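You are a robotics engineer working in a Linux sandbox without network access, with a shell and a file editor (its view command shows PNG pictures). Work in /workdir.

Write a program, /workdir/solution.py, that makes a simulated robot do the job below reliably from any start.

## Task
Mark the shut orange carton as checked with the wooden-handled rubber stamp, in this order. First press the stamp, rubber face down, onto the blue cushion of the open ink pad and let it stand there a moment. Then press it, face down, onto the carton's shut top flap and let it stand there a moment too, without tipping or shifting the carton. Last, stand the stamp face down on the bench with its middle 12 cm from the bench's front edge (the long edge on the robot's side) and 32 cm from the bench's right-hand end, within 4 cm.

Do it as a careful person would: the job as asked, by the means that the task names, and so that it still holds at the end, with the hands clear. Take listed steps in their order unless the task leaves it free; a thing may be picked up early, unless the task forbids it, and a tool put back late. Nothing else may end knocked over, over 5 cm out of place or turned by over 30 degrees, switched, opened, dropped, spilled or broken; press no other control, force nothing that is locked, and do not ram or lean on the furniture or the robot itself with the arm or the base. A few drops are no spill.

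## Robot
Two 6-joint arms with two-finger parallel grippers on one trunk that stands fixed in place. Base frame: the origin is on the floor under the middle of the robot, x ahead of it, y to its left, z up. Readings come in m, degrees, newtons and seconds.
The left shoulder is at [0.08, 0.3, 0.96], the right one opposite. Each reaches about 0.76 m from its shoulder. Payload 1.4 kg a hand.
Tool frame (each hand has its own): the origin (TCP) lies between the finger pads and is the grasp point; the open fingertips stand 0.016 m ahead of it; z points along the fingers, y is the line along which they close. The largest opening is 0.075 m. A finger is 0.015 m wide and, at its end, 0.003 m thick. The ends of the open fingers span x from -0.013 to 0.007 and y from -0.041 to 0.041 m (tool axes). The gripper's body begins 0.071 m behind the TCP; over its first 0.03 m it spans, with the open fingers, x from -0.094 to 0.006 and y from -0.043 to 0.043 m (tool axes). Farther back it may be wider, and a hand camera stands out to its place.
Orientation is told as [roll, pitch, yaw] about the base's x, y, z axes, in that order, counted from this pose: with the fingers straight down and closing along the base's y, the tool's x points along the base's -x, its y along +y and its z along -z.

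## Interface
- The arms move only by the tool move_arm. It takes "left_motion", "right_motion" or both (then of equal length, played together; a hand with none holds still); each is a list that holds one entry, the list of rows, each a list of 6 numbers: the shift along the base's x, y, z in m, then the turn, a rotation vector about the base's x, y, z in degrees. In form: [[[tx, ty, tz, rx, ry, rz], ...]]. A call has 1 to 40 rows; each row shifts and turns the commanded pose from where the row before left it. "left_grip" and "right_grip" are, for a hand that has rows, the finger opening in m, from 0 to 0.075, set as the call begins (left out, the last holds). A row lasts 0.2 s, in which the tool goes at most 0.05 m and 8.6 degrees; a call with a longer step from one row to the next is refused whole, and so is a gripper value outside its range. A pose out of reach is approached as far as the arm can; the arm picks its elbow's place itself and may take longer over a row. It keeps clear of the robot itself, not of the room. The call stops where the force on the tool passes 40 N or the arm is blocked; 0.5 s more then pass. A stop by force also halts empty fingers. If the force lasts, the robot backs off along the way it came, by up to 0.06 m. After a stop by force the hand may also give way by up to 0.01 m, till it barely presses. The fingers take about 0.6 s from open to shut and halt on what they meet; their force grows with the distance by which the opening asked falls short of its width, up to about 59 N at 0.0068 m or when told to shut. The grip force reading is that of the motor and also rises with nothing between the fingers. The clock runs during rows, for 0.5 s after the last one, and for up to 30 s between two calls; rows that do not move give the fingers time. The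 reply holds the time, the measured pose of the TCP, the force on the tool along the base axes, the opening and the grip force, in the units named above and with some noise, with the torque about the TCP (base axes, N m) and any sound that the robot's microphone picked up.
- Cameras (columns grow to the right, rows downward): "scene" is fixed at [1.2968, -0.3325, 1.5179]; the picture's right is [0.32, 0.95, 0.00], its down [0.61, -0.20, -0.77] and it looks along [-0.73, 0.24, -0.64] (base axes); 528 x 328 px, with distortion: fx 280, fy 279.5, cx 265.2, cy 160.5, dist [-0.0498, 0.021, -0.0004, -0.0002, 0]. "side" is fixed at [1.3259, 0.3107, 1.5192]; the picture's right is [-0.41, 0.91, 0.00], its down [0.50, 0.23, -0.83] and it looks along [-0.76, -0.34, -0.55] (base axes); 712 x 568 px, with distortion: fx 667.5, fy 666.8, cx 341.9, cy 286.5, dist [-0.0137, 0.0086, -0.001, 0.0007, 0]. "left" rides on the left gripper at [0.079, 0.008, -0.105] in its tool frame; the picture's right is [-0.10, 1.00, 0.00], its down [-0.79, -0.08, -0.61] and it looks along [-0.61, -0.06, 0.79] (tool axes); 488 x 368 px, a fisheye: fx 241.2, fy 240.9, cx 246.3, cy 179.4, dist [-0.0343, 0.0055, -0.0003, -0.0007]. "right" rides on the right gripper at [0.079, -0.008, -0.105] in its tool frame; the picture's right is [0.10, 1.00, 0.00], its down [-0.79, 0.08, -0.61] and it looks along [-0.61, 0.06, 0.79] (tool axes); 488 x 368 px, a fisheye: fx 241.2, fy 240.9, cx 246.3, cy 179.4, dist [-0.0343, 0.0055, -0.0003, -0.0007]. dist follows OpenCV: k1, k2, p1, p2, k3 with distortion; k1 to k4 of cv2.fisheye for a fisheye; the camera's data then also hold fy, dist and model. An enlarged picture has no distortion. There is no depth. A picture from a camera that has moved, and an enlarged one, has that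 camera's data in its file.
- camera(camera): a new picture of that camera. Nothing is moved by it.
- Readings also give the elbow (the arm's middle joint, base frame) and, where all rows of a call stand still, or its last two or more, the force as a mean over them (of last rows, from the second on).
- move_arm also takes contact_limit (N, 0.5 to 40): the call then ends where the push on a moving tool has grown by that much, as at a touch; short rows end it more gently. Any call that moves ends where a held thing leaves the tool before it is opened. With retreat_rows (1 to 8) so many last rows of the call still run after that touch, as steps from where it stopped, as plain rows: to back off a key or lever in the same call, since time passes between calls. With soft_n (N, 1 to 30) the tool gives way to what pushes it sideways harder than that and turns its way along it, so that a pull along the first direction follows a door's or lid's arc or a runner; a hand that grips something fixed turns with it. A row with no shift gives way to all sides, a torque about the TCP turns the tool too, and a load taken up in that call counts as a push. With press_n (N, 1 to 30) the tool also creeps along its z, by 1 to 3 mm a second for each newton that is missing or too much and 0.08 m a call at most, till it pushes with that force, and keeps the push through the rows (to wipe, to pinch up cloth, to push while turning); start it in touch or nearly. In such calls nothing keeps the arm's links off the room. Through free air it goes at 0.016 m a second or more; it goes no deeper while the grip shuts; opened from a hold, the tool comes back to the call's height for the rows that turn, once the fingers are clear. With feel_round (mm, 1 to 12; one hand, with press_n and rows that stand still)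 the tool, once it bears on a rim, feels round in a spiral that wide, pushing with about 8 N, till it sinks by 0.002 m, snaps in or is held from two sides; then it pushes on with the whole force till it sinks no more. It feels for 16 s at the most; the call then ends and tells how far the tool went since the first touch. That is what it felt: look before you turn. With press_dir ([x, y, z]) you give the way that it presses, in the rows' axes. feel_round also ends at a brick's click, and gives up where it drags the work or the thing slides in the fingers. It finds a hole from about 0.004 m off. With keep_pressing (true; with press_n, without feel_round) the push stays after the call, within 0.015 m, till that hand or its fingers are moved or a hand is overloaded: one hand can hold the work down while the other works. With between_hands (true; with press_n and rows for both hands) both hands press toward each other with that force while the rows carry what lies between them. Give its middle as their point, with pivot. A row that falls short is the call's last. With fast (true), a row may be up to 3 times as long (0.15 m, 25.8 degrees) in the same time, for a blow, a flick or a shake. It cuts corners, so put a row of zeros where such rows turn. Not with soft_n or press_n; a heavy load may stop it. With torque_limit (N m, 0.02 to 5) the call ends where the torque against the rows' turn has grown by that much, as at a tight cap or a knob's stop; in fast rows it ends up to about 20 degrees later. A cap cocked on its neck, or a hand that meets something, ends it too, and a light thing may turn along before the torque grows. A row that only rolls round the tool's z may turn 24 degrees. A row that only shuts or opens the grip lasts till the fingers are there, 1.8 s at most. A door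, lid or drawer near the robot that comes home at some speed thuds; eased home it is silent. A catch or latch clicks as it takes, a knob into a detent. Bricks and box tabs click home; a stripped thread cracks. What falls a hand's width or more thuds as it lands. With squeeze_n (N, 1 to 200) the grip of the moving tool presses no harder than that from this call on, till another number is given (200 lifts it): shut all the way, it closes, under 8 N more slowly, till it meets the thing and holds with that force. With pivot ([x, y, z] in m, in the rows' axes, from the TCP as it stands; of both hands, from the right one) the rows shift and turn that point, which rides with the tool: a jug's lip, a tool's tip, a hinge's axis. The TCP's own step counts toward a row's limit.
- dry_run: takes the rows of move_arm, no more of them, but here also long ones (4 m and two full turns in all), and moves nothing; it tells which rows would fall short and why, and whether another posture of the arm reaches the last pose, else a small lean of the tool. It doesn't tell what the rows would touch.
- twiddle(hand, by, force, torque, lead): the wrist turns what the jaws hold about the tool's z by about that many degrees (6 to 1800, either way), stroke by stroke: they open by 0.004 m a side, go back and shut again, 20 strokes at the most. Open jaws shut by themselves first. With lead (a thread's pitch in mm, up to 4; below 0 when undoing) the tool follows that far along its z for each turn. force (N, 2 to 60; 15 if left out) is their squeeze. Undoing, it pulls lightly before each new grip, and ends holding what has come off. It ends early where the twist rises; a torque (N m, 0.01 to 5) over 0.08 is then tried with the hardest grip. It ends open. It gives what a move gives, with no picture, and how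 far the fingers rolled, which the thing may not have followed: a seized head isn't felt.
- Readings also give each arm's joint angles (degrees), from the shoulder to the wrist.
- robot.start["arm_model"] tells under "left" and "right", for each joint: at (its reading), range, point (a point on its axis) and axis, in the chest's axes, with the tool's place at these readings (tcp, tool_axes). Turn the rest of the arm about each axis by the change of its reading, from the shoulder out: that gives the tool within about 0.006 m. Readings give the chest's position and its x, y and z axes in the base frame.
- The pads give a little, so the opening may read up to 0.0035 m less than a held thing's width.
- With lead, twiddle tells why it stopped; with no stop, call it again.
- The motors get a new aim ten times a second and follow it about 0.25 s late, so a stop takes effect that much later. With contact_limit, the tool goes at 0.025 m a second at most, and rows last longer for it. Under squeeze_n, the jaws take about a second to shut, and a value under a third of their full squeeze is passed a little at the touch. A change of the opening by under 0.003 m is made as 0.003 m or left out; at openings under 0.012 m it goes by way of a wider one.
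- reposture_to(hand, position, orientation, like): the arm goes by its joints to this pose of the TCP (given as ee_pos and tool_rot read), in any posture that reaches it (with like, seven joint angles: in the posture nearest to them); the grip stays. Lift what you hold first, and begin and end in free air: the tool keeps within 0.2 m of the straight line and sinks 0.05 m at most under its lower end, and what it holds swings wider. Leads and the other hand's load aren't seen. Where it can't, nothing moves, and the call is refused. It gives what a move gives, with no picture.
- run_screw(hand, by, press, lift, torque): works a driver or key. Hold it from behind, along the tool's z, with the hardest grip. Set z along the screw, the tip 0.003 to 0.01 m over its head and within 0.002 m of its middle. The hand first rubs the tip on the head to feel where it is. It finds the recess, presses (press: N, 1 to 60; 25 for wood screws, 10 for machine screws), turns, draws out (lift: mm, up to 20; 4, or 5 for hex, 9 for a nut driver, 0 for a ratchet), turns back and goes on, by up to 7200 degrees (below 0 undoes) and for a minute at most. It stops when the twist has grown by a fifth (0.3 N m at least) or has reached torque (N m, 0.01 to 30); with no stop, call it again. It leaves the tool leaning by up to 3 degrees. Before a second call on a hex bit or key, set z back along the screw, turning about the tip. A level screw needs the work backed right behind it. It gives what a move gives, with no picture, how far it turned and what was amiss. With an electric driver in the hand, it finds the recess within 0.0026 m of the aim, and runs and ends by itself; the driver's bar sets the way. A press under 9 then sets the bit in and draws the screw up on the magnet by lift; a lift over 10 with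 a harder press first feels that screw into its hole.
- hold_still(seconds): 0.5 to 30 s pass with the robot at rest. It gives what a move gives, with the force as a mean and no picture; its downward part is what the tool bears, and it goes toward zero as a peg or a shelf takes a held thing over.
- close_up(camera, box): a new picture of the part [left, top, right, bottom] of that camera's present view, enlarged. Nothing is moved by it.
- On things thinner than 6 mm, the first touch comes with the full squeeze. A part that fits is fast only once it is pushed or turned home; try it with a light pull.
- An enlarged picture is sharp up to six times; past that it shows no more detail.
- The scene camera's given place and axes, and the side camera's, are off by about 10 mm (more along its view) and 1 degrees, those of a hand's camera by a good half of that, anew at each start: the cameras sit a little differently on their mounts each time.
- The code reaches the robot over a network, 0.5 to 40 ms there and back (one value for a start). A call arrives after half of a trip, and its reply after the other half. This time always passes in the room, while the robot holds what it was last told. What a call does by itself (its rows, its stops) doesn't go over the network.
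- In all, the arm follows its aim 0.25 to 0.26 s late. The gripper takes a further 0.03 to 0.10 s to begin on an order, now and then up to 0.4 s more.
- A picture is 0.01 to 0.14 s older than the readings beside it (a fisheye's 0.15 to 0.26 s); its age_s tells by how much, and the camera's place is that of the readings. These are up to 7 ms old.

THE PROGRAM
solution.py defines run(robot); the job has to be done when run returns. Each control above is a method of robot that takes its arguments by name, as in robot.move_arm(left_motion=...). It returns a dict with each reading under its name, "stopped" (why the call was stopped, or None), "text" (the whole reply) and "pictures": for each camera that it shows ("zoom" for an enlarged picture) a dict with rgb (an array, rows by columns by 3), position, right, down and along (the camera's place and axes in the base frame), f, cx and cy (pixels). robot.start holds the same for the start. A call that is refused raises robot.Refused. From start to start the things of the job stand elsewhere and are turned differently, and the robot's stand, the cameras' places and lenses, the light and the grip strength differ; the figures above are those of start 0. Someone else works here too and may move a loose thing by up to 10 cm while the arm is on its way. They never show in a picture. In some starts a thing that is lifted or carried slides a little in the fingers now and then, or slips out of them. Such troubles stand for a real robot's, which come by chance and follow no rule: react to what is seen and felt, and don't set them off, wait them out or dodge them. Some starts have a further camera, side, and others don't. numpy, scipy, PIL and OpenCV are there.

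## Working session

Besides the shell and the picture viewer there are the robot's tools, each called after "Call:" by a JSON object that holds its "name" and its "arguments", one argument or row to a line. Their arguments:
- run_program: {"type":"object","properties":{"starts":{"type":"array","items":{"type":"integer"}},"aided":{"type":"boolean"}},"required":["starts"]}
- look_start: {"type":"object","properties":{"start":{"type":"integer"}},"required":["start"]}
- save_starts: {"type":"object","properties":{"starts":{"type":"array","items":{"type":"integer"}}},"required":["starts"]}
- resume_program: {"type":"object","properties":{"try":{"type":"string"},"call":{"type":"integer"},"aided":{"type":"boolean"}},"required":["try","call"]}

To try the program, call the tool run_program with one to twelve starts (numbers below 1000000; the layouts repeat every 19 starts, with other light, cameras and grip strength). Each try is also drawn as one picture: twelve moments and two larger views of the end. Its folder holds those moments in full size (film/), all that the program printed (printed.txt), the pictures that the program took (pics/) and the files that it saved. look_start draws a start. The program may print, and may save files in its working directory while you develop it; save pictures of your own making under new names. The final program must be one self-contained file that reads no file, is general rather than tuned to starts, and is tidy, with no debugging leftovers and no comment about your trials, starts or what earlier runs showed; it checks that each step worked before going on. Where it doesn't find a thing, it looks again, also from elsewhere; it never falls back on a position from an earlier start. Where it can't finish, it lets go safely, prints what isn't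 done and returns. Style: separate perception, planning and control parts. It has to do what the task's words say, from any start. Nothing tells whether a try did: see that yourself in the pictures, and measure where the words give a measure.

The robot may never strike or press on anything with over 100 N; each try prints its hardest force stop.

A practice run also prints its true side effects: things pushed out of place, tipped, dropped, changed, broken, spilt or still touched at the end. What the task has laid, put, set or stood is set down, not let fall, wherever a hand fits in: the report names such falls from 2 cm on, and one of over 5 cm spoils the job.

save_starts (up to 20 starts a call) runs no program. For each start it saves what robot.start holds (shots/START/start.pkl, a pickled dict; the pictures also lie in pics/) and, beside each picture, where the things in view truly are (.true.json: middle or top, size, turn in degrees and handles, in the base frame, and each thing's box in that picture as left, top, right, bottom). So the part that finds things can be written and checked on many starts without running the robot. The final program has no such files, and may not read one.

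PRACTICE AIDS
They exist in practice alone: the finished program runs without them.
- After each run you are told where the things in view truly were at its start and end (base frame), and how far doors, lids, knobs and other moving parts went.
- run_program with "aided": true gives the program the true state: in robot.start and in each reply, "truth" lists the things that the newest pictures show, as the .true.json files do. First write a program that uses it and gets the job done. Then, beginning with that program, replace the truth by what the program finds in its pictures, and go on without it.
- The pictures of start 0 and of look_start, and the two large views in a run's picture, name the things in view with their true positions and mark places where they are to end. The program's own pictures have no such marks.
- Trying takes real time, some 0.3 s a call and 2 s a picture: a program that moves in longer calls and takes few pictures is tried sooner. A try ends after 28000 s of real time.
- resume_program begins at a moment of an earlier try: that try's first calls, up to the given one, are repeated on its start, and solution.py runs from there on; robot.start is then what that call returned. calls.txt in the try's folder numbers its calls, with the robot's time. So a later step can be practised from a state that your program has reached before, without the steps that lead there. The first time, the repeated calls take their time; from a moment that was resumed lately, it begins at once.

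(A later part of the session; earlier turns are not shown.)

```bash
cd /workdir && sed -n 1,420p solution.py
```

```text
"""Ink a rubber stamp, stamp the carton's top flap, and stand the stamp at its place on the bench.

Perception  finds the things by colour and fits their shapes to the outlines in the pictures.
Planning    picks hand, grasp and way from the arms' reach and the room that is free.
Control     moves the soft arms, feels for touch, presses, and runs the job step by step.

Lengths are in metres, angles in radians unless a name or a remark says otherwise.
"""
import contextlib
import itertools
from dataclasses import dataclass, replace

import cv2
import numpy as np
from scipy import ndimage
from scipy.spatial.transform import Rotation

# ======================================================================================
# Geometry, and the shapes of the things
# ======================================================================================

DEG = np.pi / 180
UP = np.array([0.0, 0.0, 1.0])
FINGERS_DOWN = np.diag([-1.0, 1.0, -1.0])
HANDS = ("left", "right")


def unit(v):
    return v / np.linalg.norm(v, axis=-1, keepdims=True)


def turn(vector):
    """Rotation matrix of a rotation vector."""
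    return cv2.Rodrigues(np.asarray(vector, float))[0]


def turn_vector(matrix):
    return Rotation.from_matrix(matrix).as_rotvec()


def spin(axis, angles):
    """Rotation matrices about the axis 'x', 'y' or 'z'."""
    angles = np.asarray(angles, float)
    i, j = {"x": (1, 2), "y": (2, 0), "z": (0, 1)}[axis]
    rot = np.tile(np.eye(3), angles.shape + (1, 1))
    rot[..., i, i] = rot[..., j, j] = np.cos(angles)
    rot[..., j, i] = np.sin(angles)
    rot[..., i, j] = -np.sin(angles)
    return rot


def hand_axes(heading, tilt, roll=0.0):
    """Tool axes for fingers that lean from straight down towards a heading."""
    return spin("z", heading) @ spin("y", -tilt) @ FINGERS_DOWN @ spin("z", roll)


@dataclass
class Pose:
    """A place and its axes (the columns of rot); both may hold stacks of them."""
    pos: np.ndarray
    rot: np.ndarray

    def __matmul__(self, other):
        return Pose(self.pos + (self.rot @ other.pos[..., None])[..., 0], self.rot @ other.rot)

    def __getitem__(self, index):
        return Pose(self.pos[index], self.rot[index])

    def inverse(self):
        back = np.swapaxes(self.rot, -1, -2)
        return Pose(-(back @ self.pos[..., None])[..., 0], back)

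    def place(self, points):
        points = np.asarray(points, float)
        if points.ndim == 1:
            return self.pos + self.rot @ points
        return self.pos[..., None, :] + points @ np.swapaxes(self.rot, -1, -2)

    def local(self, points):
        return (points - self.pos) @ self.rot

    def shifted(self, shift):
        pos = self.pos + shift
        return Pose(pos, np.broadcast_to(self.rot, pos.shape + (3,)))

    def turned(self, vector, pivot):
        rot = turn(vector)
        return Pose(pivot + rot @ (self.pos - pivot), rot @ self.rot)

    @property
    def yaw(self):
        return np.arctan2(self.rot[1, 0], self.rot[0, 0])

    @property
    def lean(self):
        return np.arccos(min(1.0, self.rot[2, 2]))


def level_pose(pos, yaw=0.0):
    return Pose(np.asarray(pos, float), spin("z", yaw))


def box(half_x, half_y, low, high):
    return np.array(list(itertools.product((-half_x, half_x), (-half_y, half_y), (low, high))))


def rounded_box(half_x, half_y, low, high, radius):
    normals = unit(np.array([[1, 0, 0], [0, 1, 0], [0, 0, 1], [1, 1, 0], [1, 0, 1], [0, 1, 1]], float))
    return np.vstack([box(half_x - x, half_y - y, low + z, high - z) for x, y, z in radius * (1 - normals)])


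def lathe(profile):
    angles = np.linspace(0, 2 * np.pi, 24, endpoint=False)
    return np.vstack([np.c_[r * np.cos(angles), r * np.sin(angles), np.full(24, z)] for z, r in profile])


@dataclass(eq=False)
class Shape:
    """How a thing looks. Its origin is the middle of the face that stamps or is stamped."""
    name: str
    parts: list          # corner points of its convex parts
    middle: np.ndarray   # of what shows in its colour
    hues: tuple          # degrees
    saturation: float    # the least
    fill: float          # the least share of its outline that shows in its colour
    rests: list          # its poses at rest, over a point of the bench


KNOB = np.array([0.0, 0.0, 0.0625])
STAMP = Shape(
    "stamp",
    [rounded_box(0.031, 0.016, 0.004, 0.018, 0.003),
     lathe([(0.017, 0.0088), (0.037, 0.0072)]),
     lathe([(0.037, 0.0072), (0.044, 0.0093), (0.049, 0.012), (0.056, 0.0147), (0.059, 0.0156), (0.062, 0.0159),
            (0.068, 0.0152), (0.071, 0.0139), (0.0735, 0.0115), (0.076, 0.0072), (0.0785, 0.0005)])],
    np.array([0, 0, 0.033]), (20, 40), 0.28, 0.5,
    [level_pose(0 * UP), level_pose(0.19 * UP), Pose(0.016 * UP, spin("x", 90 * DEG)),
     Pose(0.035 * UP, spin("y", 108 * DEG))])
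CUSHION = Shape("ink pad", [box(0.0507, 0.0317, -0.0005, 0.0)], np.zeros(3), (208, 238), 0.17, 0.55,
                [level_pose(0.014 * UP)])
CARTON = Shape("carton", [box(0.0335, 0.0335, -0.19, 0.0)], np.array([0, 0, -0.05]), (5.5, 18), 0.4, 0.2,
               [level_pose(0.19 * UP)])
SHAPES = (STAMP, CUSHION, CARTON)
STAMP_SOLID = STAMP.parts + [box(0.0285, 0.0135, 0.0, 0.004)]      # with its rubber
STAMP_WOOD = np.vstack([np.linspace(0.35 * KNOB, KNOB, 40), np.linspace([-0.025, 0, 0.018], [0.025, 0, 0.018], 25)])
PAD_CASE = box(0.056, 0.109, -0.014, 0.003)          # with its open lid on either side

FROM_FRONT, FROM_END = 0.12, 0.32                    # where the stamp is to stand at the end
USUAL_BENCH_HEIGHT = 0.76                            # where the search for the bench's top begins
WORK_AREA = np.array([[0.1, -0.6], [1.0, 0.6]])      # x, y: all that the arms might reach


# ======================================================================================
# Perception
# ======================================================================================

FINGERTIPS = np.array([[0.006, -0.0388, 0.0138], [0.006, 0.0388, 0.0138]])   # open, in tool axes
FISHEYE_RIM = 1.03                                   # angle from the optical axis
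FIT_SCALES = (40, 20, 10, 5, 3, 2, 1.5, 1.2, 1.2, 1.2)   # pixels, coarse to fine
FAIR_FIT, GOOD_FIT = 0.53, 0.62                      # shares of the stamp's outline that lie on edges


def gripper_parts(opening):
    """The convex parts of the gripper that its own camera sees, in tool axes."""
    sections = ((0.016, (-0.01, 0.005), 0.003), (-0.03, (-0.025, 0.007), 0.012), (-0.071, (-0.05, 0.007), 0.028))
    finger = np.array([[x, opening / 2 + y, z] for z, xs, thickness in sections for x in xs for y in (0, thickness)])
    return [finger, finger * [1, -1, 1], box(0.05, 0.05, -0.12, -0.066) - [0.044, 0, 0]]


def camera_pose(data):
    axes = np.array([data["right"], data["down"], data["along"]], float).T
    return Pose(np.array(data["position"], float), Rotation.from_matrix(axes).as_matrix())


def without_specks(mask):
    return cv2.morphologyEx(mask, cv2.MORPH_OPEN, np.ones((3, 3), np.uint8))


class Picture:
    """One picture with its lens and its camera's pose; a hand camera's also has the tool's pose."""

    def __init__(self, data, pose=None, hand=None, tool=None):
        self.rgb = np.asarray(data["rgb"])
        self.size = np.array(self.rgb.shape[1::-1])
        self.focal = np.array([data["f"], data.get("fy", data["f"])])
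        self.centre = np.array([data["cx"], data["cy"]])
        self.fisheye = data.get("model") == "fisheye"
        self.dist = np.array(data.get("dist", np.zeros(5)), float)
        self.pose = pose or camera_pose(data)
        self.hand, self.tool = hand, tool
        self.hidden = np.zeros(self.rgb.shape[:2], np.uint8)
        self.colour = self.white_balanced()
        self.hsv = cv2.cvtColor(self.colour, cv2.COLOR_RGB2HSV)
        self.tones = np.sqrt(self.colour)
        self.masks = {}

    def white_balanced(self):
        colour = cv2.GaussianBlur(self.rgb.astype(np.float32) / 255, (0, 0), 0.6)
        _, saturation, value = cv2.split(cv2.cvtColor(colour, cv2.COLOR_RGB2HSV))
        grey = colour[(saturation < 0.2) & (value > 0.1) & (value < 0.9)]
        cast = np.median(grey[:, 0] / grey[:, 2]) if len(grey) > 500 else 1.0
        return colour * np.array([cast ** -0.5, 1, cast ** 0.5], np.float32)

    def bend(self, squared):
        """Radial distortion, by the square of the angle (fisheye) or of the radius."""
        terms = self.dist[::-1] if self.fisheye else self.dist[[4, 1, 0]]
        return np.polyval(np.r_[terms, 1], squared)

    def pixels(self, local):
        """Where points given in the camera's axes show, and whether they do."""
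        across = np.maximum(np.linalg.norm(local[..., :2], axis=-1), 1e-9)
        angle = np.arctan2(across, local[..., 2])
        radius = np.minimum(angle, 1.5) if self.fisheye else np.tan(np.minimum(angle, 1.2))
        uv = local[..., :2] * (radius * self.bend(radius ** 2) / across)[..., None] * self.focal + self.centre
        inside = ((uv >= 1) & (uv <= self.size - 2)).all(-1)
        return uv, inside & (angle < (FISHEYE_RIM if self.fisheye else 1.2))

    def project(self, points):
        return self.pixels(self.pose.local(points))

    def rays(self, uv):
        """Directions, in the camera's axes, through these pixels."""
        flat = (np.asarray(uv, float) - self.centre) / self.focal
        bent = np.maximum(np.linalg.norm(flat, axis=-1, keepdims=True), 1e-9)
        radius = bent
        for _ in range(8):
            radius = bent / self.bend(radius ** 2)
        angle = radius if self.fisheye else np.arctan(radius)
        return np.concatenate([flat / bent * np.sin(angle), np.cos(angle)], -1)

    def sample(self, layer, local):
        """A layer's values at points given in the camera's axes, and whether they are in plain view."""
        uv, seen = self.pixels(local)
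        column, row = np.moveaxis(np.clip(np.rint(uv), 0, self.size - 1).astype(int), -1, 0)
        return layer[row, column], seen & (self.hidden[row, column] == 0)

    def silhouette(self, parts, pose, grow=0):
        drawn = np.zeros_like(self.hidden)
        for part in parts:
            local = self.pose.local(pose.place(part))
            local[:, 2] = np.maximum(local[:, 2], 0.01)
            ring = local[cv2.convexHull((local[:, :2] / local[:, 2:]).astype(np.float32), returnPoints=False)[:, 0]]
            ring = np.linspace(ring, np.roll(ring, -1, 0), 6, axis=1).reshape(-1, 3)
            cv2.fillPoly(drawn, [np.rint(self.pixels(ring)[0]).astype(np.int32)], 1)
        return cv2.dilate(drawn, np.ones((2 * grow + 1,) * 2, np.uint8))

    def hide(self, parts, pose):
        self.hidden |= self.silhouette(parts, pose, grow=3)

    def hide_spheres(self, centres, radii):
        local = self.pose.local(centres)
        sizes = 1.25 * self.focal[0] * radii / np.linalg.norm(local, axis=1)
        for (u, v), size, depth in zip(self.pixels(local)[0], sizes, local[:, 2]):
            if depth > 0.03:
                cv2.circle(self.hidden, (int(u), int(v)), int(size), 1, -1)

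    def mask(self, shape):
        """Pixels in the shape's colour, ending where that colour has faded by half."""
        if shape not in self.masks:
            hue, saturation, _ = cv2.split(self.hsv)
            strength = np.abs(self.colour[..., 0] - self.colour[..., 2])
            glare = self.rgb[..., 0] > 245                 # there, orange and wood look yellower and paler
            rough = ((hue > shape.hues[0]) & (hue < shape.hues[1] + 14 * glare)
                     & (saturation > shape.saturation - 0.08 * glare) & (strength > 0.03)).astype(np.uint8)
            near = np.ones((5, 5), np.uint8)
            strong = strength > 0.5 * cv2.dilate(strength * rough, near)
            trimmed = cv2.erode(rough, near) | (rough & strong)
            self.masks[shape] = without_specks(self.with_stains(trimmed) if shape is STAMP else trimmed)
        return self.masks[shape]

    def with_stains(self, wood):
        """Wood together with the inked wood next to it, which runs from pink to violet as the carton's label does."""
        hue, saturation, _ = cv2.split(self.hsv)
        pink = ((hue > 300) | (hue < 25)) & (saturation < 0.42)
        violet = (hue > 229) & (hue <= 300) & (saturation < 0.7)
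        carton = cv2.erode(cv2.dilate(self.mask(CARTON), np.ones((35, 35), np.uint8)), np.ones((29, 29), np.uint8))
        stained = (pink | violet) & (saturation > 0.13) & (carton == 0)
        return ndimage.binary_dilation(without_specks(wood), np.ones((3, 3)), 12, stained | (wood > 0)).astype(np.uint8)

    def patches_at(self, shape, pose, grow):
        """The patches in the shape's colour that lie mostly where the shape would show."""
        count, labels = cv2.connectedComponents(self.mask(shape))
        inside = np.bincount(labels[self.silhouette(shape.parts, pose, grow) > 0], minlength=count)
        chosen = inside > np.maximum(0.3 * np.bincount(labels.ravel()), 8)
        chosen[0] = False
        return chosen[labels]

    def bare_bench(self):
        """Pixels that show the dark mat or the dull green top."""
        hue, saturation, value = cv2.split(cv2.GaussianBlur(self.hsv, (0, 0), 0.8))
        green = (hue > 110) & (hue < 190) & (saturation > 0.12)
        ground = self.sample(value, self.pose.local(bench_grid(0.02, USUAL_BENCH_HEIGHT)))
        usual = np.percentile(ground[0][ground[1]], 35) if ground[1].any() else 0.25
        return (green & (value < 2.1 * usual) & (saturation < 0.6)) | ((saturation < 0.3) & (value < 1.7 * usual))


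def bench_grid(step, height):
    x, y = (np.arange(low, high, step) for low, high in WORK_AREA.T)
    return np.stack(np.broadcast_arrays(x[:, None], y[None, :], height), -1)


def outside_hull(corners, points):
    """Signed distances of points in a plane from the convex hull of the corners."""
    ring = corners[cv2.convexHull(corners.astype(np.float32), returnPoints=False)[:, 0]]
    sides = np.roll(ring, -1, 0) - ring
    normals = sides[:, ::-1] * [1, -1] / (np.linalg.norm(sides, axis=1)[:, None] + 1e-12)
    return (points @ normals.T - (normals * ring).sum(1)).max(1)


class Outline:
    """The edge of a coloured patch, to which a shape can be fitted.

    From close by, the carton's patch ends below at its label, so the edges that face down are left out.
    """

    def __init__(self, picture, shape, patch, close):
        self.picture, self.shape, self.patch = picture, shape, patch
        framed = np.pad(patch, 1)
        uv = np.vstack([np.argwhere(framed[:, 1:] != framed[:, :-1]) - [1, 0.5],
                        np.argwhere(framed[1:] != framed[:-1]) - [0.5, 1]])[:, ::-1]
        rays = picture.rays(uv)
        ahead = unit(rays.mean(0))
        right = unit(np.cross([0, 1, 0], ahead))
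        self.axes = np.array([right, np.cross(ahead, right), ahead])
        points = self.flatten(rays)
        usable = picture.sample(patch, rays)[1]
        if close and shape is CARTON:
            inward = np.stack([picture.sample(ndimage.gaussian_filter(patch.astype(np.float32), 3, order), rays)[0]
                               for order in ((0, 1), (1, 0))], -1)
            upward = picture.pixels(rays + 0.01 * UP @ picture.pose.rot)[0] - uv
            usable &= (unit(inward + 1e-9) * unit(upward)).sum(1) < 0.3
            usable &= outside_hull(points, points) > -4.5
        elif len(shape.parts) == 1:
            usable &= outside_hull(points, points) > -2.5
        self.points = points[usable][::1 + usable.sum() // 150]

    def flatten(self, local):
        local = local @ self.axes.T
        return self.picture.focal[0] * local[:, :2] / np.maximum(local[:, 2:], 1e-3)

    def misfit(self, pose, camera=None):
        """How far, in pixels, each edge point lies outside the shape at this pose."""
        seen = (camera or self.picture.pose).inverse() @ pose
        return np.min([outside_hull(self.flatten(seen.place(part)), self.points) for part in self.shape.parts], 0)

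    def score(self, pose):
        """0 to 1: how well the shape at this pose explains the patch."""
        drawn = (self.picture.silhouette(self.shape.parts, pose) > 0) & (self.picture.hidden == 0)
        if drawn.sum() < 30 or self.patch[drawn].mean() < self.shape.fill:
            return 0.0
        misfit = self.misfit(pose)
        slack = 0.8 + 0.012 * np.sqrt(drawn.sum())
        return max(0.0, np.mean(np.abs(misfit) < slack) - 2 * np.mean(misfit > 2.5 * slack))


def outline_of(picture, shape, patch, close=False):
    outline = Outline(picture, shape, patch, close) if patch.sum() >= 30 else None
    return outline if outline and len(outline.points) >= 20 else None


def robust_fit(misfit, spread, scales=FIT_SCALES):
    """Parameters, of prior mean 0, that bring the misfit down. Points inside a shape count less."""
    spread = np.asarray(spread, float)
    x = np.zeros(len(spread))
    for scale in scales:
        now = misfit(x)
        slopes = np.array([misfit(x + step) - now for step in 1e-4 * np.eye(len(x))]).T / 1e-4
        weights = 0.5 / max(1, scale / 3) / (1 + (now / np.where(now > 0, 2 * scale, scale)) ** 2)
        normal = slopes.T @ (weights[:, None] * slopes) + np.diag(spread ** -2)
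        x -= np.linalg.solve(normal, slopes.T @ (weights * now) + x / spread ** 2)
    return x


def fit_pose(outline, guess, shift, lean, yaw, scales=FIT_SCALES):
    """The pose near a guess that fits an outline; shift, lean and yaw are the guess's uncertainties."""
    middle = guess.place(outline.shape.middle)

    def varied(x):
        return guess.turned(x[:3], middle).shifted(x[3:])

    spread = np.r_[lean, lean, yaw, np.broadcast_to(shift, 3)]
    return varied(robust_fit(lambda x: outline.misfit(varied(x)), spread, scales))


def outline_near(picture, shape, guess, shift):
    """The outline of the patches in the shape's colour that lie within about a shift of a guess, or None."""
    distance = np.linalg.norm(guess.place(shape.middle) - picture.pose.pos)
    grow = int(np.clip(picture.focal[0] * shift / distance, 3, 30))
    return outline_of(picture, shape, picture.patches_at(shape, guess, grow), close=True)


def track(picture, shape, guess, shift, lean, yaw):
    """The shape's pose near where it is expected, or None if the picture doesn't bear that out."""
    best, best_score = None, 0.55
    rough = outline_near(picture, shape, guess, shift)
    for scales in (FIT_SCALES[3:], FIT_SCALES) if rough else ():
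        pose = fit_pose(rough, guess, shift, lean, yaw, scales)
        outline = outline_near(picture, shape, pose, 0)
        if outline:
            pose = fit_pose(outline, pose, shift, lean / 2, yaw, FIT_SCALES[5:])
            score = outline.score(pose)
            if score > best_score:
                best, best_score = pose, score
    return best


def has_moved(before, now, shape, pose):
    """Whether two pictures of a fixed camera differ where the first one shows a thing."""
    watched = (before.silhouette(shape.parts, pose, grow=12) > 0) & (before.hidden == 0) & (now.hidden == 0)
    was, still = before.mask(shape)[watched], now.mask(shape)[watched]
    return np.count_nonzero(was != still) > 0.3 * np.count_nonzero(was) + 150


def stamp_contour(picture, pose):
    """Points of the stamp, in its own axes, along its outline in plain view, with the outline's normals."""
    seen = picture.pose.inverse() @ pose
    flat = [local[:, :2] / np.maximum(local[:, 2:], 0.01) for local in map(seen.place, STAMP_SOLID)]
    points, normals = [], []
    for i, part in enumerate(STAMP_SOLID):
        order = cv2.convexHull(flat[i].astype(np.float32), returnPoints=False)[:, 0]
```

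Call:
{"name": "run_program", "arguments": {
  "starts": [118,119,120,104,105,106,107,108,109,110]
}}

```text
start 118: the program ran to its end; ended at 196 s after 118 calls; force stops 0; side effects: none; picture: runs/023_start118/film.png
truly, at the start (base frame, m): rubber stamp middle [0.329, 0.178, 0.799], turned -144.0 degrees; ink pad top [0.7, -0.049, 0.774], turned 15.0 degrees; carton flap middle [0.447, -0.16, 0.95], turned to -0.0 degrees (shut 0.0, open 150.0); packing bench top [0.61, 0.0, 0.76], turned -90.0 degrees; fan carton middle [0.45, -0.16, 0.855], turned -90.0 degrees; trim strip middle [0.615, 0.24, 0.801], turned 0.0 degrees; trim strip middle [0.615, 0.415, 0.801], turned 0.0 degrees; finished hand fan middle [0.626, 0.24, 0.783], turned 0.0 degrees; finished hand fan middle [0.626, 0.415, 0.783], turned 0.0 degrees; batch card middle [0.62, -0.17, 0.76], turned -90.0 degrees; fan head middle [0.714, 0.24, 0.788], turned to 0.0 degrees (shut 0.0, open 80.0); fan impeller middle [0.715, 0.408, 0.788], turned to 0.0 degrees (shut 0.0, open 360.0); fan head middle [0.714, 0.415, 0.788], turned to 0.0 degrees (shut 0.0, open 80.0); battery cell middle [0.755, 0.345, 0.792], turned -90.0 degrees; battery cell middle [0.782, 0.338, 0.792], turned -90.0 degrees; handle shell middle [0.765, 0.425, 0.766], turned -86.0 degrees
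truly, at the end (base frame, m): rubber stamp middle [0.382, 0.003, 0.799], turned 161.0 degrees; ink pad top [0.7, -0.049, 0.774], turned 15.0 degrees; carton flap middle [0.447, -0.16, 0.95], turned to -0.0 degrees (shut 0.0, open 150.0); packing bench top [0.61, 0.0, 0.76], turned -90.0 degrees; fan carton middle [0.45, -0.16, 0.855], turned -90.0 degrees; trim strip middle [0.615, 0.415, 0.801], turned 0.0 degrees
truly, parts that move: carton flap turns from 0 (shut) to 150 (open) degrees: -0 at the start, -0 to -0 on the way, -0 at the end; fan head turns from 0 (shut) to 80 (open) degrees: 0 at the start, 0 to 0 on the way, 0 at the end; fan impeller turns from 0 (shut) to 360 (open) degrees: 0 at the start, 0 to 0 on the way, 0 at the end; fan head turns from 0 (shut) to 80 (open) degrees: 0 at the start, 0 to 0 on the way, 0 at the end; fan head turns from 0 (shut) to 80 (open) degrees: 0 at the start, 0 to 0 on the way, 0 at the end; top pedestal drawer slides from 0 (shut) to 455 (open) mm: 0 at the start, 0 to 0 on the way, 0 at the end
The carton is stamped, and the stamp stands at its place.

start 119: the program ran to its end; ended at 186 s after 111 calls; force stops 0; side effects: none; picture: runs/023_start119/film.png
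truly, at the start (base frame, m): rubber stamp middle [0.535, 0.061, 0.799], turned 110.0 degrees; ink pad top [0.719, -0.038, 0.774], turned 73.0 degrees; carton flap middle [0.497, -0.16, 0.95], turned to -0.0 degrees (shut 0.0, open 150.0); packing bench top [0.66, 0.0, 0.76], turned -90.0 degrees; fan carton middle [0.5, -0.16, 0.855], turned -90.0 degrees; trim strip middle [0.665, 0.24, 0.801], turned 0.0 degrees; trim strip middle [0.665, 0.415, 0.801], turned 0.0 degrees; finished hand fan middle [0.676, 0.24, 0.783], turned 0.0 degrees; finished hand fan middle [0.676, 0.415, 0.783], turned 0.0 degrees; batch card middle [0.67, -0.17, 0.76], turned -90.0 degrees; fan head middle [0.764, 0.24, 0.788], turned to 0.0 degrees (shut 0.0, open 80.0); fan impeller middle [0.765, 0.408, 0.788], turned to 0.0 degrees (shut 0.0, open 360.0); fan head middle [0.764, 0.415, 0.788], turned to 0.0 degrees (shut 0.0, open 80.0); battery cell middle [0.805, 0.345, 0.792], turned -90.0 degrees; ink pad middle [0.684, -0.028, 0.768], turned 73.0 degrees; battery cell middle [0.832, 0.338, 0.792], turned -90.0 degrees
truly, at the end (base frame, m): rubber stamp middle [0.437, 0.005, 0.799], turned 57.0 degrees; ink pad top [0.719, -0.039, 0.774], turned 73.0 degrees; carton flap middle [0.497, -0.161, 0.95], turned to -0.0 degrees (shut 0.0, open 150.0); packing bench top [0.66, 0.0, 0.76], turned -90.0 degrees; fan carton middle [0.499, -0.161, 0.855], turned -89.0 degrees
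truly, parts that move: carton flap turns from 0 (shut) to 150 (open) degrees: -0 at the start, -0 to -0 on the way, -0 at the end; fan head turns from 0 (shut) to 80 (open) degrees: 0 at the start, 0 to 0 on the way, 0 at the end; fan impeller turns from 0 (shut) to 360 (open) degrees: 0 at the start, 0 to 0 on the way, 0 at the end; fan head turns from 0 (shut) to 80 (open) degrees: 0 at the start, 0 to 0 on the way, 0 at the end; fan head turns from 0 (shut) to 80 (open) degrees: 0 at the start, 0 to 0 on the way, 0 at the end; top pedestal drawer slides from 0 (shut) to 455 (open) mm: 0 at the start, 0 to 0 on the way, 0 at the end
The carton is stamped, and the stamp stands at its place.

start 120: the program ran to its end; ended at 198 s after 128 calls; force stops 0; side effects: none; picture: runs/023_start120/film.png
truly, at the start (base frame, m): rubber stamp middle [0.555, 0.186, 0.799], turned 39.0 degrees; ink pad top [0.76, 0.111, 0.774], turned 46.0 degrees; carton flap middle [0.547, -0.11, 0.95], turned to -0.0 degrees (shut 0.0, open 150.0); packing bench top [0.71, 0.05, 0.76], turned -90.0 degrees; fan carton middle [0.55, -0.11, 0.855], turned -90.0 degrees; trim strip middle [0.715, 0.29, 0.801], turned 0.0 degrees; finished hand fan middle [0.726, 0.29, 0.783], turned 0.0 degrees; trim strip middle [0.715, 0.465, 0.801], turned 0.0 degrees; finished hand fan middle [0.726, 0.465, 0.783], turned 0.0 degrees; batch card middle [0.72, -0.12, 0.76], turned -90.0 degrees; ink pad middle [0.734, 0.136, 0.768], turned 46.0 degrees; fan head middle [0.814, 0.29, 0.788], turned to 0.0 degrees (shut 0.0, open 80.0); fan impeller middle [0.815, 0.283, 0.788], turned to 0.0 degrees (shut 0.0, open 360.0)
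truly, at the end (base frame, m): rubber stamp middle [0.484, 0.062, 0.799], turned 17.0 degrees; ink pad top [0.76, 0.111, 0.774], turned 46.0 degrees; carton flap middle [0.547, -0.11, 0.95], turned to -0.0 degrees (shut 0.0, open 150.0); packing bench top [0.71, 0.05, 0.76], turned -90.0 degrees
truly, parts that move: carton flap turns from 0 (shut) to 150 (open) degrees: -0 at the start, -0 to -0 on the way, -0 at the end; fan head turns from 0 (shut) to 80 (open) degrees: 0 at the start, 0 to 0 on the way, 0 at the end; fan impeller turns from 0 (shut) to 360 (open) degrees: 0 at the start, 0 to 0 on the way, 0 at the end; fan impeller turns from 0 (shut) to 360 (open) degrees: 0 at the start, 0 to 0 on the way, 0 at the end; fan head turns from 0 (shut) to 80 (open) degrees: 0 at the start, 0 to 0 on the way, 0 at the end; fan impeller turns from 0 (shut) to 360 (open) degrees: 0 at the start, 0 to 0 on the way, 0 at the end; fan head turns from 0 (shut) to 80 (open) degrees: 0 at the start, 0 to 0 on the way, 0 at the end; top pedestal drawer slides from 0 (shut) to 455 (open) mm: 0 at the start, 0 to 0 on the way, 0 at the end
The carton is stamped, and the stamp stands at its place.

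start 104: the program ran to its end; ended at 187 s after 113 calls; force stops 0; side effects: none; picture: runs/023_start104/film.png
truly, at the start (base frame, m): rubber stamp middle [0.466, 0.218, 0.799], turned 43.0 degrees; ink pad top [0.642, 0.034, 0.774], turned -121.0 degrees; carton flap middle [0.547, -0.16, 0.95], turned to -0.0 degrees (shut 0.0, open 150.0); packing bench top [0.71, 0.0, 0.76], turned -90.0 degrees; fan carton middle [0.55, -0.16, 0.855], turned -90.0 degrees; trim strip middle [0.715, 0.24, 0.801], turned 0.0 degrees; trim strip middle [0.715, 0.415, 0.801], turned 0.0 degrees; finished hand fan middle [0.726, 0.24, 0.783], turned 0.0 degrees; finished hand fan middle [0.726, 0.415, 0.783], turned 0.0 degrees; batch card middle [0.72, -0.17, 0.76], turned -90.0 degrees; ink pad middle [0.673, 0.015, 0.768], turned -121.0 degrees; fan head middle [0.814, 0.24, 0.788], turned to 0.0 degrees (shut 0.0, open 80.0); fan impeller middle [0.815, 0.233, 0.788], turned to 0.0 degrees (shut 0.0, open 360.0); fan impeller middle [0.815, 0.408, 0.788], turned to 0.0 degrees (shut 0.0, open 360.0); fan head middle [0.814, 0.415, 0.788], turned to 0.0 degrees (shut 0.0, open 80.0)
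truly, at the end (base frame, m): rubber stamp middle [0.479, 0.005, 0.799], turned 5.0 degrees; ink pad top [0.642, 0.034, 0.774], turned -121.0 degrees; carton flap middle [0.547, -0.16, 0.95], turned to -0.0 degrees (shut 0.0, open 150.0); packing bench top [0.71, 0.0, 0.76], turned -90.0 degrees
truly, parts that move: carton flap turns from 0 (shut) to 150 (open) degrees: -0 at the start, -0 to -0 on the way, -0 at the end; fan head turns from 0 (shut) to 80 (open) degrees: 0 at the start, 0 to 0 on the way, 0 at the end; fan impeller turns from 0 (shut) to 360 (open) degrees: 0 at the start, 0 to 0 on the way, 0 at the end; fan impeller turns from 0 (shut) to 360 (open) degrees: 0 at the start, 0 to 0 on the way, 0 at the end; fan head turns from 0 (shut) to 80 (open) degrees: 0 at the start, 0 to 0 on the way, 0 at the end; fan head turns from 0 (shut) to 80 (open) degrees: 0 at the start, 0 to 0 on the way, 0 at the end; top pedestal drawer slides from 0 (shut) to 455 (open) mm: 0 at the start, 0 to 0 on the way, 0 at the end; fan impeller turns from 0 (shut) to 360 (open) degrees: 0 at the start, 0 to 0 on the way, 0 at the end
The carton is stamped, and the stamp stands at its place.

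start 105: the program ran to its end; ended at 191 s after 116 calls; force stops 0; side effects: none; picture: runs/023_start105/film.png
truly, at the start (base frame, m): rubber stamp middle [0.487, 0.192, 0.799], turned 16.0 degrees; ink pad top [0.546, -0.019, 0.774], turned -68.0 degrees; carton flap middle [0.447, -0.16, 0.95], turned to -0.0 degrees (shut 0.0, open 150.0); packing bench top [0.61, 0.0, 0.76], turned -90.0 degrees; fan carton middle [0.45, -0.16, 0.855], turned -90.0 degrees; trim strip middle [0.615, 0.24, 0.801], turned 0.0 degrees; finished hand fan middle [0.626, 0.24, 0.783], turned 0.0 degrees; trim strip middle [0.615, 0.415, 0.801], turned 0.0 degrees; finished hand fan middle [0.626, 0.415, 0.783], turned 0.0 degrees; batch card middle [0.62, -0.17, 0.76], turned -90.0 degrees; fan head middle [0.714, 0.24, 0.788], turned to 0.0 degrees (shut 0.0, open 80.0); fan impeller middle [0.715, 0.408, 0.788], turned to 0.0 degrees (shut 0.0, open 360.0); fan head middle [0.714, 0.415, 0.788], turned to 0.0 degrees (shut 0.0, open 80.0); ink pad middle [0.58, -0.006, 0.768], turned -68.0 degrees; battery cell middle [0.755, 0.345, 0.792], turned -90.0 degrees; battery cell middle [0.782, 0.338, 0.792], turned -90.0 degrees
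truly, at the end (base frame, m): rubber stamp middle [0.383, 0.013, 0.799], turned -40.0 degrees; ink pad top [0.546, -0.019, 0.774], turned -68.0 degrees; carton flap middle [0.448, -0.16, 0.95], turned to -0.0 degrees (shut 0.0, open 150.0); packing bench top [0.61, 0.0, 0.76], turned -90.0 degrees; fan carton middle [0.45, -0.16, 0.855], turned -90.0 degrees; trim strip middle [0.615, 0.415, 0.801], turned 0.0 degrees
truly, parts that move: carton flap turns from 0 (shut) to 150 (open) degrees: -0 at the start, -0 to -0 on the way, -0 at the end; fan head turns from 0 (shut) to 80 (open) degrees: 0 at the start, 0 to 0 on the way, 0 at the end; fan impeller turns from 0 (shut) to 360 (open) degrees: 0 at the start, 0 to 0 on the way, 0 at the end; fan head turns from 0 (shut) to 80 (open) degrees: 0 at the start, 0 to 0 on the way, 0 at the end; fan head turns from 0 (shut) to 80 (open) degrees: 0 at the start, 0 to 0 on the way, 0 at the end
The carton is stamped, and the stamp stands at its place.

start 106: the program ran to its end; ended at 298 s after 187 calls; force stops 0; side effects: none; picture: runs/023_start106/film.png
truly, at the start (base frame, m): rubber stamp middle [0.523, -0.013, 0.799], turned -71.0 degrees; ink pad top [0.71, -0.063, 0.774], turned -26.0 degrees; carton flap middle [0.547, -0.21, 0.95], turned to -0.0 degrees (shut 0.0, open 150.0); packing bench top [0.71, -0.05, 0.76], turned -90.0 degrees; fan carton middle [0.55, -0.21, 0.855], turned -90.0 degrees; trim strip middle [0.715, 0.365, 0.801], turned 0.0 degrees; trim strip middle [0.715, 0.19, 0.801], turned 0.0 degrees; finished hand fan middle [0.726, 0.365, 0.783], turned 0.0 degrees; batch card middle [0.72, -0.22, 0.76], turned -90.0 degrees; finished hand fan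 middle [0.726, 0.19, 0.783], turned 0.0 degrees; ink pad middle [0.726, -0.03, 0.768], turned -26.0 degrees; fan impeller middle [0.815, 0.358, 0.788], turned to 0.0 degrees (shut 0.0, open 360.0); fan head middle [0.814, 0.365, 0.788], turned to 0.0 degrees (shut 0.0, open 80.0); fan head middle [0.814, 0.19, 0.788], turned to 0.0 degrees (shut 0.0, open 80.0); fan impeller middle [0.815, 0.183, 0.788], turned to 0.0 degrees (shut 0.0, open 360.0)
truly, at the end (base frame, m): rubber stamp middle [0.477, -0.044, 0.799], turned -41.0 degrees; ink pad top [0.71, -0.063, 0.774], turned -26.0 degrees; carton flap middle [0.548, -0.21, 0.95], turned to -0.0 degrees (shut 0.0, open 150.0); packing bench top [0.71, -0.05, 0.76], turned -90.0 degrees; fan carton middle [0.55, -0.21, 0.855], turned -90.0 degrees
truly, parts that move: carton flap turns from 0 (shut) to 150 (open) degrees: -0 at the start, -0 to -0 on the way, -0 at the end; fan impeller turns from 0 (shut) to 360 (open) degrees: 0 at the start, 0 to 0 on the way, 0 at the end; fan head turns from 0 (shut) to 80 (open) degrees: 0 at the start, 0 to 0 on the way, 0 at the end; fan head turns from 0 (shut) to 80 (open) degrees: 0 at the start, 0 to 0 on the way, 0 at the end; fan impeller turns from 0 (shut) to 360 (open) degrees: 0 at the start, 0 to 0 on the way, 0 at the end; fan impeller turns from 0 (shut) to 360 (open) degrees: 0 at the start, 0 to 0 on the way, 0 at the end; fan head turns from 0 (shut) to 80 (open) degrees: 0 at the start, 0 to 0 on the way, 0 at the end; top pedestal drawer slides from 0 (shut) to 455 (open) mm: 0 at the start, 0 to 0 on the way, 0 at the end
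Setback: the right arm can't reach far enough.
Setback: the right arm can't reach far enough.
The carton is stamped, and the stamp stands at its place.

start 107: the program ran to its end; ended at 266 s after 166 calls; force stops 0; side effects: none; picture: runs/023_start107/film.png
truly, at the start (base frame, m): rubber stamp middle [0.515, 0.198, 0.799], turned -45.0 degrees; ink pad top [0.638, -0.035, 0.774], turned -86.0 degrees; carton flap middle [0.547, -0.16, 0.95], turned to -0.0 degrees (shut 0.0, open 150.0); packing bench top [0.71, 0.0, 0.76], turned -90.0 degrees; fan carton middle [0.55, -0.16, 0.855], turned -90.0 degrees; trim strip middle [0.715, 0.24, 0.801], turned 0.0 degrees; trim strip middle [0.715, 0.415, 0.801], turned 0.0 degrees; finished hand fan middle [0.726, 0.24, 0.783], turned 0.0 degrees; finished hand fan middle [0.726, 0.415, 0.783], turned 0.0 degrees; batch card middle [0.72, -0.17, 0.76], turned -90.0 degrees; ink pad middle [0.674, -0.033, 0.768], turned -86.0 degrees; fan head middle [0.814, 0.24, 0.788], turned to 0.0 degrees (shut 0.0, open 80.0); fan impeller middle [0.815, 0.233, 0.788], turned to 0.0 degrees (shut 0.0, open 360.0); fan impeller middle [0.815, 0.408, 0.788], turned to 0.0 degrees (shut 0.0, open 360.0); fan head middle [0.814, 0.415, 0.788], turned to 0.0 degrees (shut 0.0, open 80.0)
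truly, at the end (base frame, m): rubber stamp middle [0.484, 0.001, 0.799], turned -104.0 degrees; ink pad top [0.638, -0.035, 0.774], turned -86.0 degrees; carton flap middle [0.548, -0.161, 0.95], turned to -0.0 degrees (shut 0.0, open 150.0); packing bench top [0.71, 0.0, 0.76], turned -90.0 degrees
truly, parts that move: carton flap turns from 0 (shut) to 150 (open) degrees: -0 at the start, -0 to -0 on the way, -0 at the end; fan head turns from 0 (shut) to 80 (open) degrees: 0 at the start, 0 to 0 on the way, 0 at the end; fan impeller turns from 0 (shut) to 360 (open) degrees: 0 at the start, 0 to 0 on the way, 0 at the end; fan impeller turns from 0 (shut) to 360 (open) degrees: 0 at the start, 0 to 0 on the way, 0 at the end; fan head turns from 0 (shut) to 80 (open) degrees: 0 at the start, 0 to 0 on the way, 0 at the end; top pedestal drawer slides from 0 (shut) to 455 (open) mm: 0 at the start, 0 to 0 on the way, 0 at the end; fan head turns from 0 (shut) to 80 (open) degrees: 0 at the start, 0 to 0 on the way, 0 at the end
Setback: the left arm can't reach far enough.
Setback: the stamp isn't where it was.
The carton is stamped, and the stamp stands at its place.

start 108: the program ran to its end; ended at 249 s after 148 calls; force stops 0; side effects: none; picture: runs/023_start108/film.png
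truly, at the start (base frame, m): rubber stamp middle [0.516, 0.205, 0.799], turned -13.0 degrees; ink pad top [0.67, 0.066, 0.774], turned 8.0 degrees; carton flap middle [0.497, -0.16, 0.95], turned to -0.0 degrees (shut 0.0, open 150.0); packing bench top [0.66, 0.0, 0.76], turned -90.0 degrees; fan carton middle [0.5, -0.16, 0.855], turned -90.0 degrees; trim strip middle [0.665, 0.24, 0.801], turned 0.0 degrees; trim strip middle [0.665, 0.415, 0.801], turned 0.0 degrees; finished hand fan middle [0.676, 0.24, 0.783], turned 0.0 degrees; finished hand fan middle [0.676, 0.415, 0.783], turned 0.0 degrees; batch card middle [0.67, -0.17, 0.76], turned -90.0 degrees; ink pad middle [0.665, 0.102, 0.768], turned 8.0 degrees; fan head middle [0.764, 0.24, 0.788], turned to 0.0 degrees (shut 0.0, open 80.0); fan impeller middle [0.765, 0.233, 0.788], turned to 0.0 degrees (shut 0.0, open 360.0); fan impeller middle [0.765, 0.408, 0.788], turned to 0.0 degrees (shut 0.0, open 360.0); fan head middle [0.764, 0.415, 0.788], turned to 0.0 degrees (shut 0.0, open 80.0); battery cell middle [0.805, 0.345, 0.792], turned -90.0 degrees
truly, at the end (base frame, m): rubber stamp middle [0.43, -0.009, 0.799], turned 39.0 degrees; ink pad top [0.67, 0.066, 0.774], turned 8.0 degrees; carton flap middle [0.498, -0.16, 0.95], turned to -0.0 degrees (shut 0.0, open 150.0); packing bench top [0.66, 0.0, 0.76], turned -90.0 degrees; fan carton middle [0.5, -0.16, 0.855], turned -90.0 degrees
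truly, parts that move: carton flap turns from 0 (shut) to 150 (open) degrees: -0 at the start, -0 to -0 on the way, -0 at the end; fan head turns from 0 (shut) to 80 (open) degrees: 0 at the start, 0 to 0 on the way, 0 at the end; fan impeller turns from 0 (shut) to 360 (open) degrees: 0 at the start, 0 to 0 on the way, 0 at the end; fan impeller turns from 0 (shut) to 360 (open) degrees: 0 at the start, 0 to 0 on the way, 0 at the end; fan head turns from 0 (shut) to 80 (open) degrees: 0 at the start, 0 to 0 on the way, 0 at the end; fan head turns from 0 (shut) to 80 (open) degrees: 0 at the start, 0 to 0 on the way, 0 at the end; fan impeller turns from 0 (shut) to 360 (open) degrees: 0 at the start, 0 to 0 on the way, 0 at the end; fan button slides from 0 (shut) to 1 (open) mm: -0 at the start, -0 to -0 on the way, -0 at the end
Setback: the left arm can't reach far enough.
The carton is stamped, and the stamp stands at its place.

start 109: the program ran to its end; ended at 238 s after 150 calls; force stops 0; side effects: none; picture: runs/023_start109/film.png
truly, at the start (base frame, m): rubber stamp middle [0.465, 0.075, 0.799], turned -113.0 degrees; ink pad top [0.665, 0.006, 0.774], turned -57.0 degrees; carton flap middle [0.497, -0.16, 0.95], turned to -0.0 degrees (shut 0.0, open 150.0); packing bench top [0.66, 0.0, 0.76], turned -90.0 degrees; fan carton middle [0.5, -0.16, 0.855], turned -90.0 degrees; trim strip middle [0.665, 0.24, 0.801], turned 0.0 degrees; trim strip middle [0.665, 0.415, 0.801], turned 0.0 degrees; finished hand fan middle [0.676, 0.24, 0.783], turned 0.0 degrees; finished hand fan middle [0.676, 0.415, 0.783], turned 0.0 degrees; batch card middle [0.67, -0.17, 0.76], turned -90.0 degrees; fan head middle [0.764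, 0.24, 0.788], turned to 0.0 degrees (shut 0.0, open 80.0); fan impeller middle [0.765, 0.233, 0.788], turned to 0.0 degrees (shut 0.0, open 360.0); fan impeller middle [0.765, 0.408, 0.788], turned to 0.0 degrees (shut 0.0, open 360.0); fan head middle [0.764, 0.415, 0.788], turned to 0.0 degrees (shut 0.0, open 80.0); ink pad middle [0.695, 0.026, 0.768], turned -57.0 degrees; battery cell middle [0.805, 0.345, 0.792], turned -90.0 degrees
truly, at the end (base frame, m): rubber stamp middle [0.434, 0.013, 0.799], turned -96.0 degrees; ink pad top [0.665, 0.006, 0.774], turned -57.0 degrees; carton flap middle [0.497, -0.161, 0.95], turned to -0.0 degrees (shut 0.0, open 150.0); packing bench top [0.66, 0.0, 0.76], turned -90.0 degrees; fan carton middle [0.5, -0.161, 0.855], turned -89.0 degrees
truly, parts that move: carton flap turns from 0 (shut) to 150 (open) degrees: -0 at the start, -0 to -0 on the way, -0 at the end; fan head turns from 0 (shut) to 80 (open) degrees: 0 at the start, 0 to 0 on the way, 0 at the end; fan impeller turns from 0 (shut) to 360 (open) degrees: 0 at the start, 0 to 0 on the way, 0 at the end; fan impeller turns from 0 (shut) to 360 (open) degrees: 0 at the start, 0 to 0 on the way, 0 at the end; fan head turns from 0 (shut) to 80 (open) degrees: 0 at the start, 0 to 0 on the way, 0 at the end; fan impeller turns from 0 (shut) to 360 (open) degrees: 0 at the start, 0 to 0 on the way, 0 at the end; fan head turns from 0 (shut) to 80 (open) degrees: 0 at the start, 0 to 0 on the way, 0 at the end; top pedestal drawer slides from 0 (shut) to 455 (open) mm: 0 at the start, 0 to 0 on the way, 0 at the end
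The carton is stamped, and the stamp stands at its place.

start 110: the program ran to its end; ended at 184 s after 113 calls; force stops 0; side effects: none; picture: runs/023_start110/film.png
truly, at the start (base frame, m): rubber stamp middle [0.495, 0.258, 0.799], turned -128.0 degrees; ink pad top [0.542, 0.018, 0.774], turned -157.0 degrees; carton flap middle [0.497, -0.16, 0.95], turned to -0.0 degrees (shut 0.0, open 150.0); packing bench top [0.66, 0.0, 0.76], turned -90.0 degrees; fan carton middle [0.5, -0.16, 0.855], turned -90.0 degrees; trim strip middle [0.665, 0.24, 0.801], turned 0.0 degrees; trim strip middle [0.665, 0.415, 0.801], turned 0.0 degrees; finished hand fan middle [0.676, 0.24, 0.783], turned 0.0 degrees; finished hand fan middle [0.676, 0.415, 0.783], turned 0.0 degrees; batch card middle [0.67, -0.17, 0.76], turned -90.0 degrees; ink pad middle [0.556, -0.015, 0.768], turned -157.0 degrees; fan head middle [0.764, 0.24, 0.788], turned to 0.0 degrees (shut 0.0, open 80.0); fan impeller middle [0.765, 0.408, 0.788], turned to 0.0 degrees (shut 0.0, open 360.0); fan head middle [0.764, 0.415, 0.788], turned to 0.0 degrees (shut 0.0, open 80.0); battery cell middle [0.805, 0.345, 0.792], turned -90.0 degrees; battery cell middle [0.832, 0.338, 0.792], turned -90.0 degrees
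truly, at the end (base frame, m): rubber stamp middle [0.429, 0.008, 0.799], turned -162.0 degrees; ink pad top [0.542, 0.018, 0.774], turned -157.0 degrees; carton flap middle [0.497, -0.16, 0.95], turned to -0.0 degrees (shut 0.0, open 150.0); packing bench top [0.66, 0.0, 0.76], turned -90.0 degrees; fan carton middle [0.5, -0.16, 0.855], turned -90.0 degrees
truly, parts that move: carton flap turns from 0 (shut) to 150 (open) degrees: -0 at the start, -0 to -0 on the way, -0 at the end; fan head turns from 0 (shut) to 80 (open) degrees: 0 at the start, 0 to 0 on the way, 0 at the end; fan impeller turns from 0 (shut) to 360 (open) degrees: 0 at the start, 0 to 0 on the way, 0 at the end; fan head turns from 0 (shut) to 80 (open) degrees: 0 at the start, 0 to 0 on the way, 0 at the end; fan head turns from 0 (shut) to 80 (open) degrees: 0 at the start, 0 to 0 on the way, 0 at the end; top pedestal drawer slides from 0 (shut) to 455 (open) mm: 0 at the start, 0 to 0 on the way, 0 at the end
The carton is stamped, and the stamp stands at its place.
```

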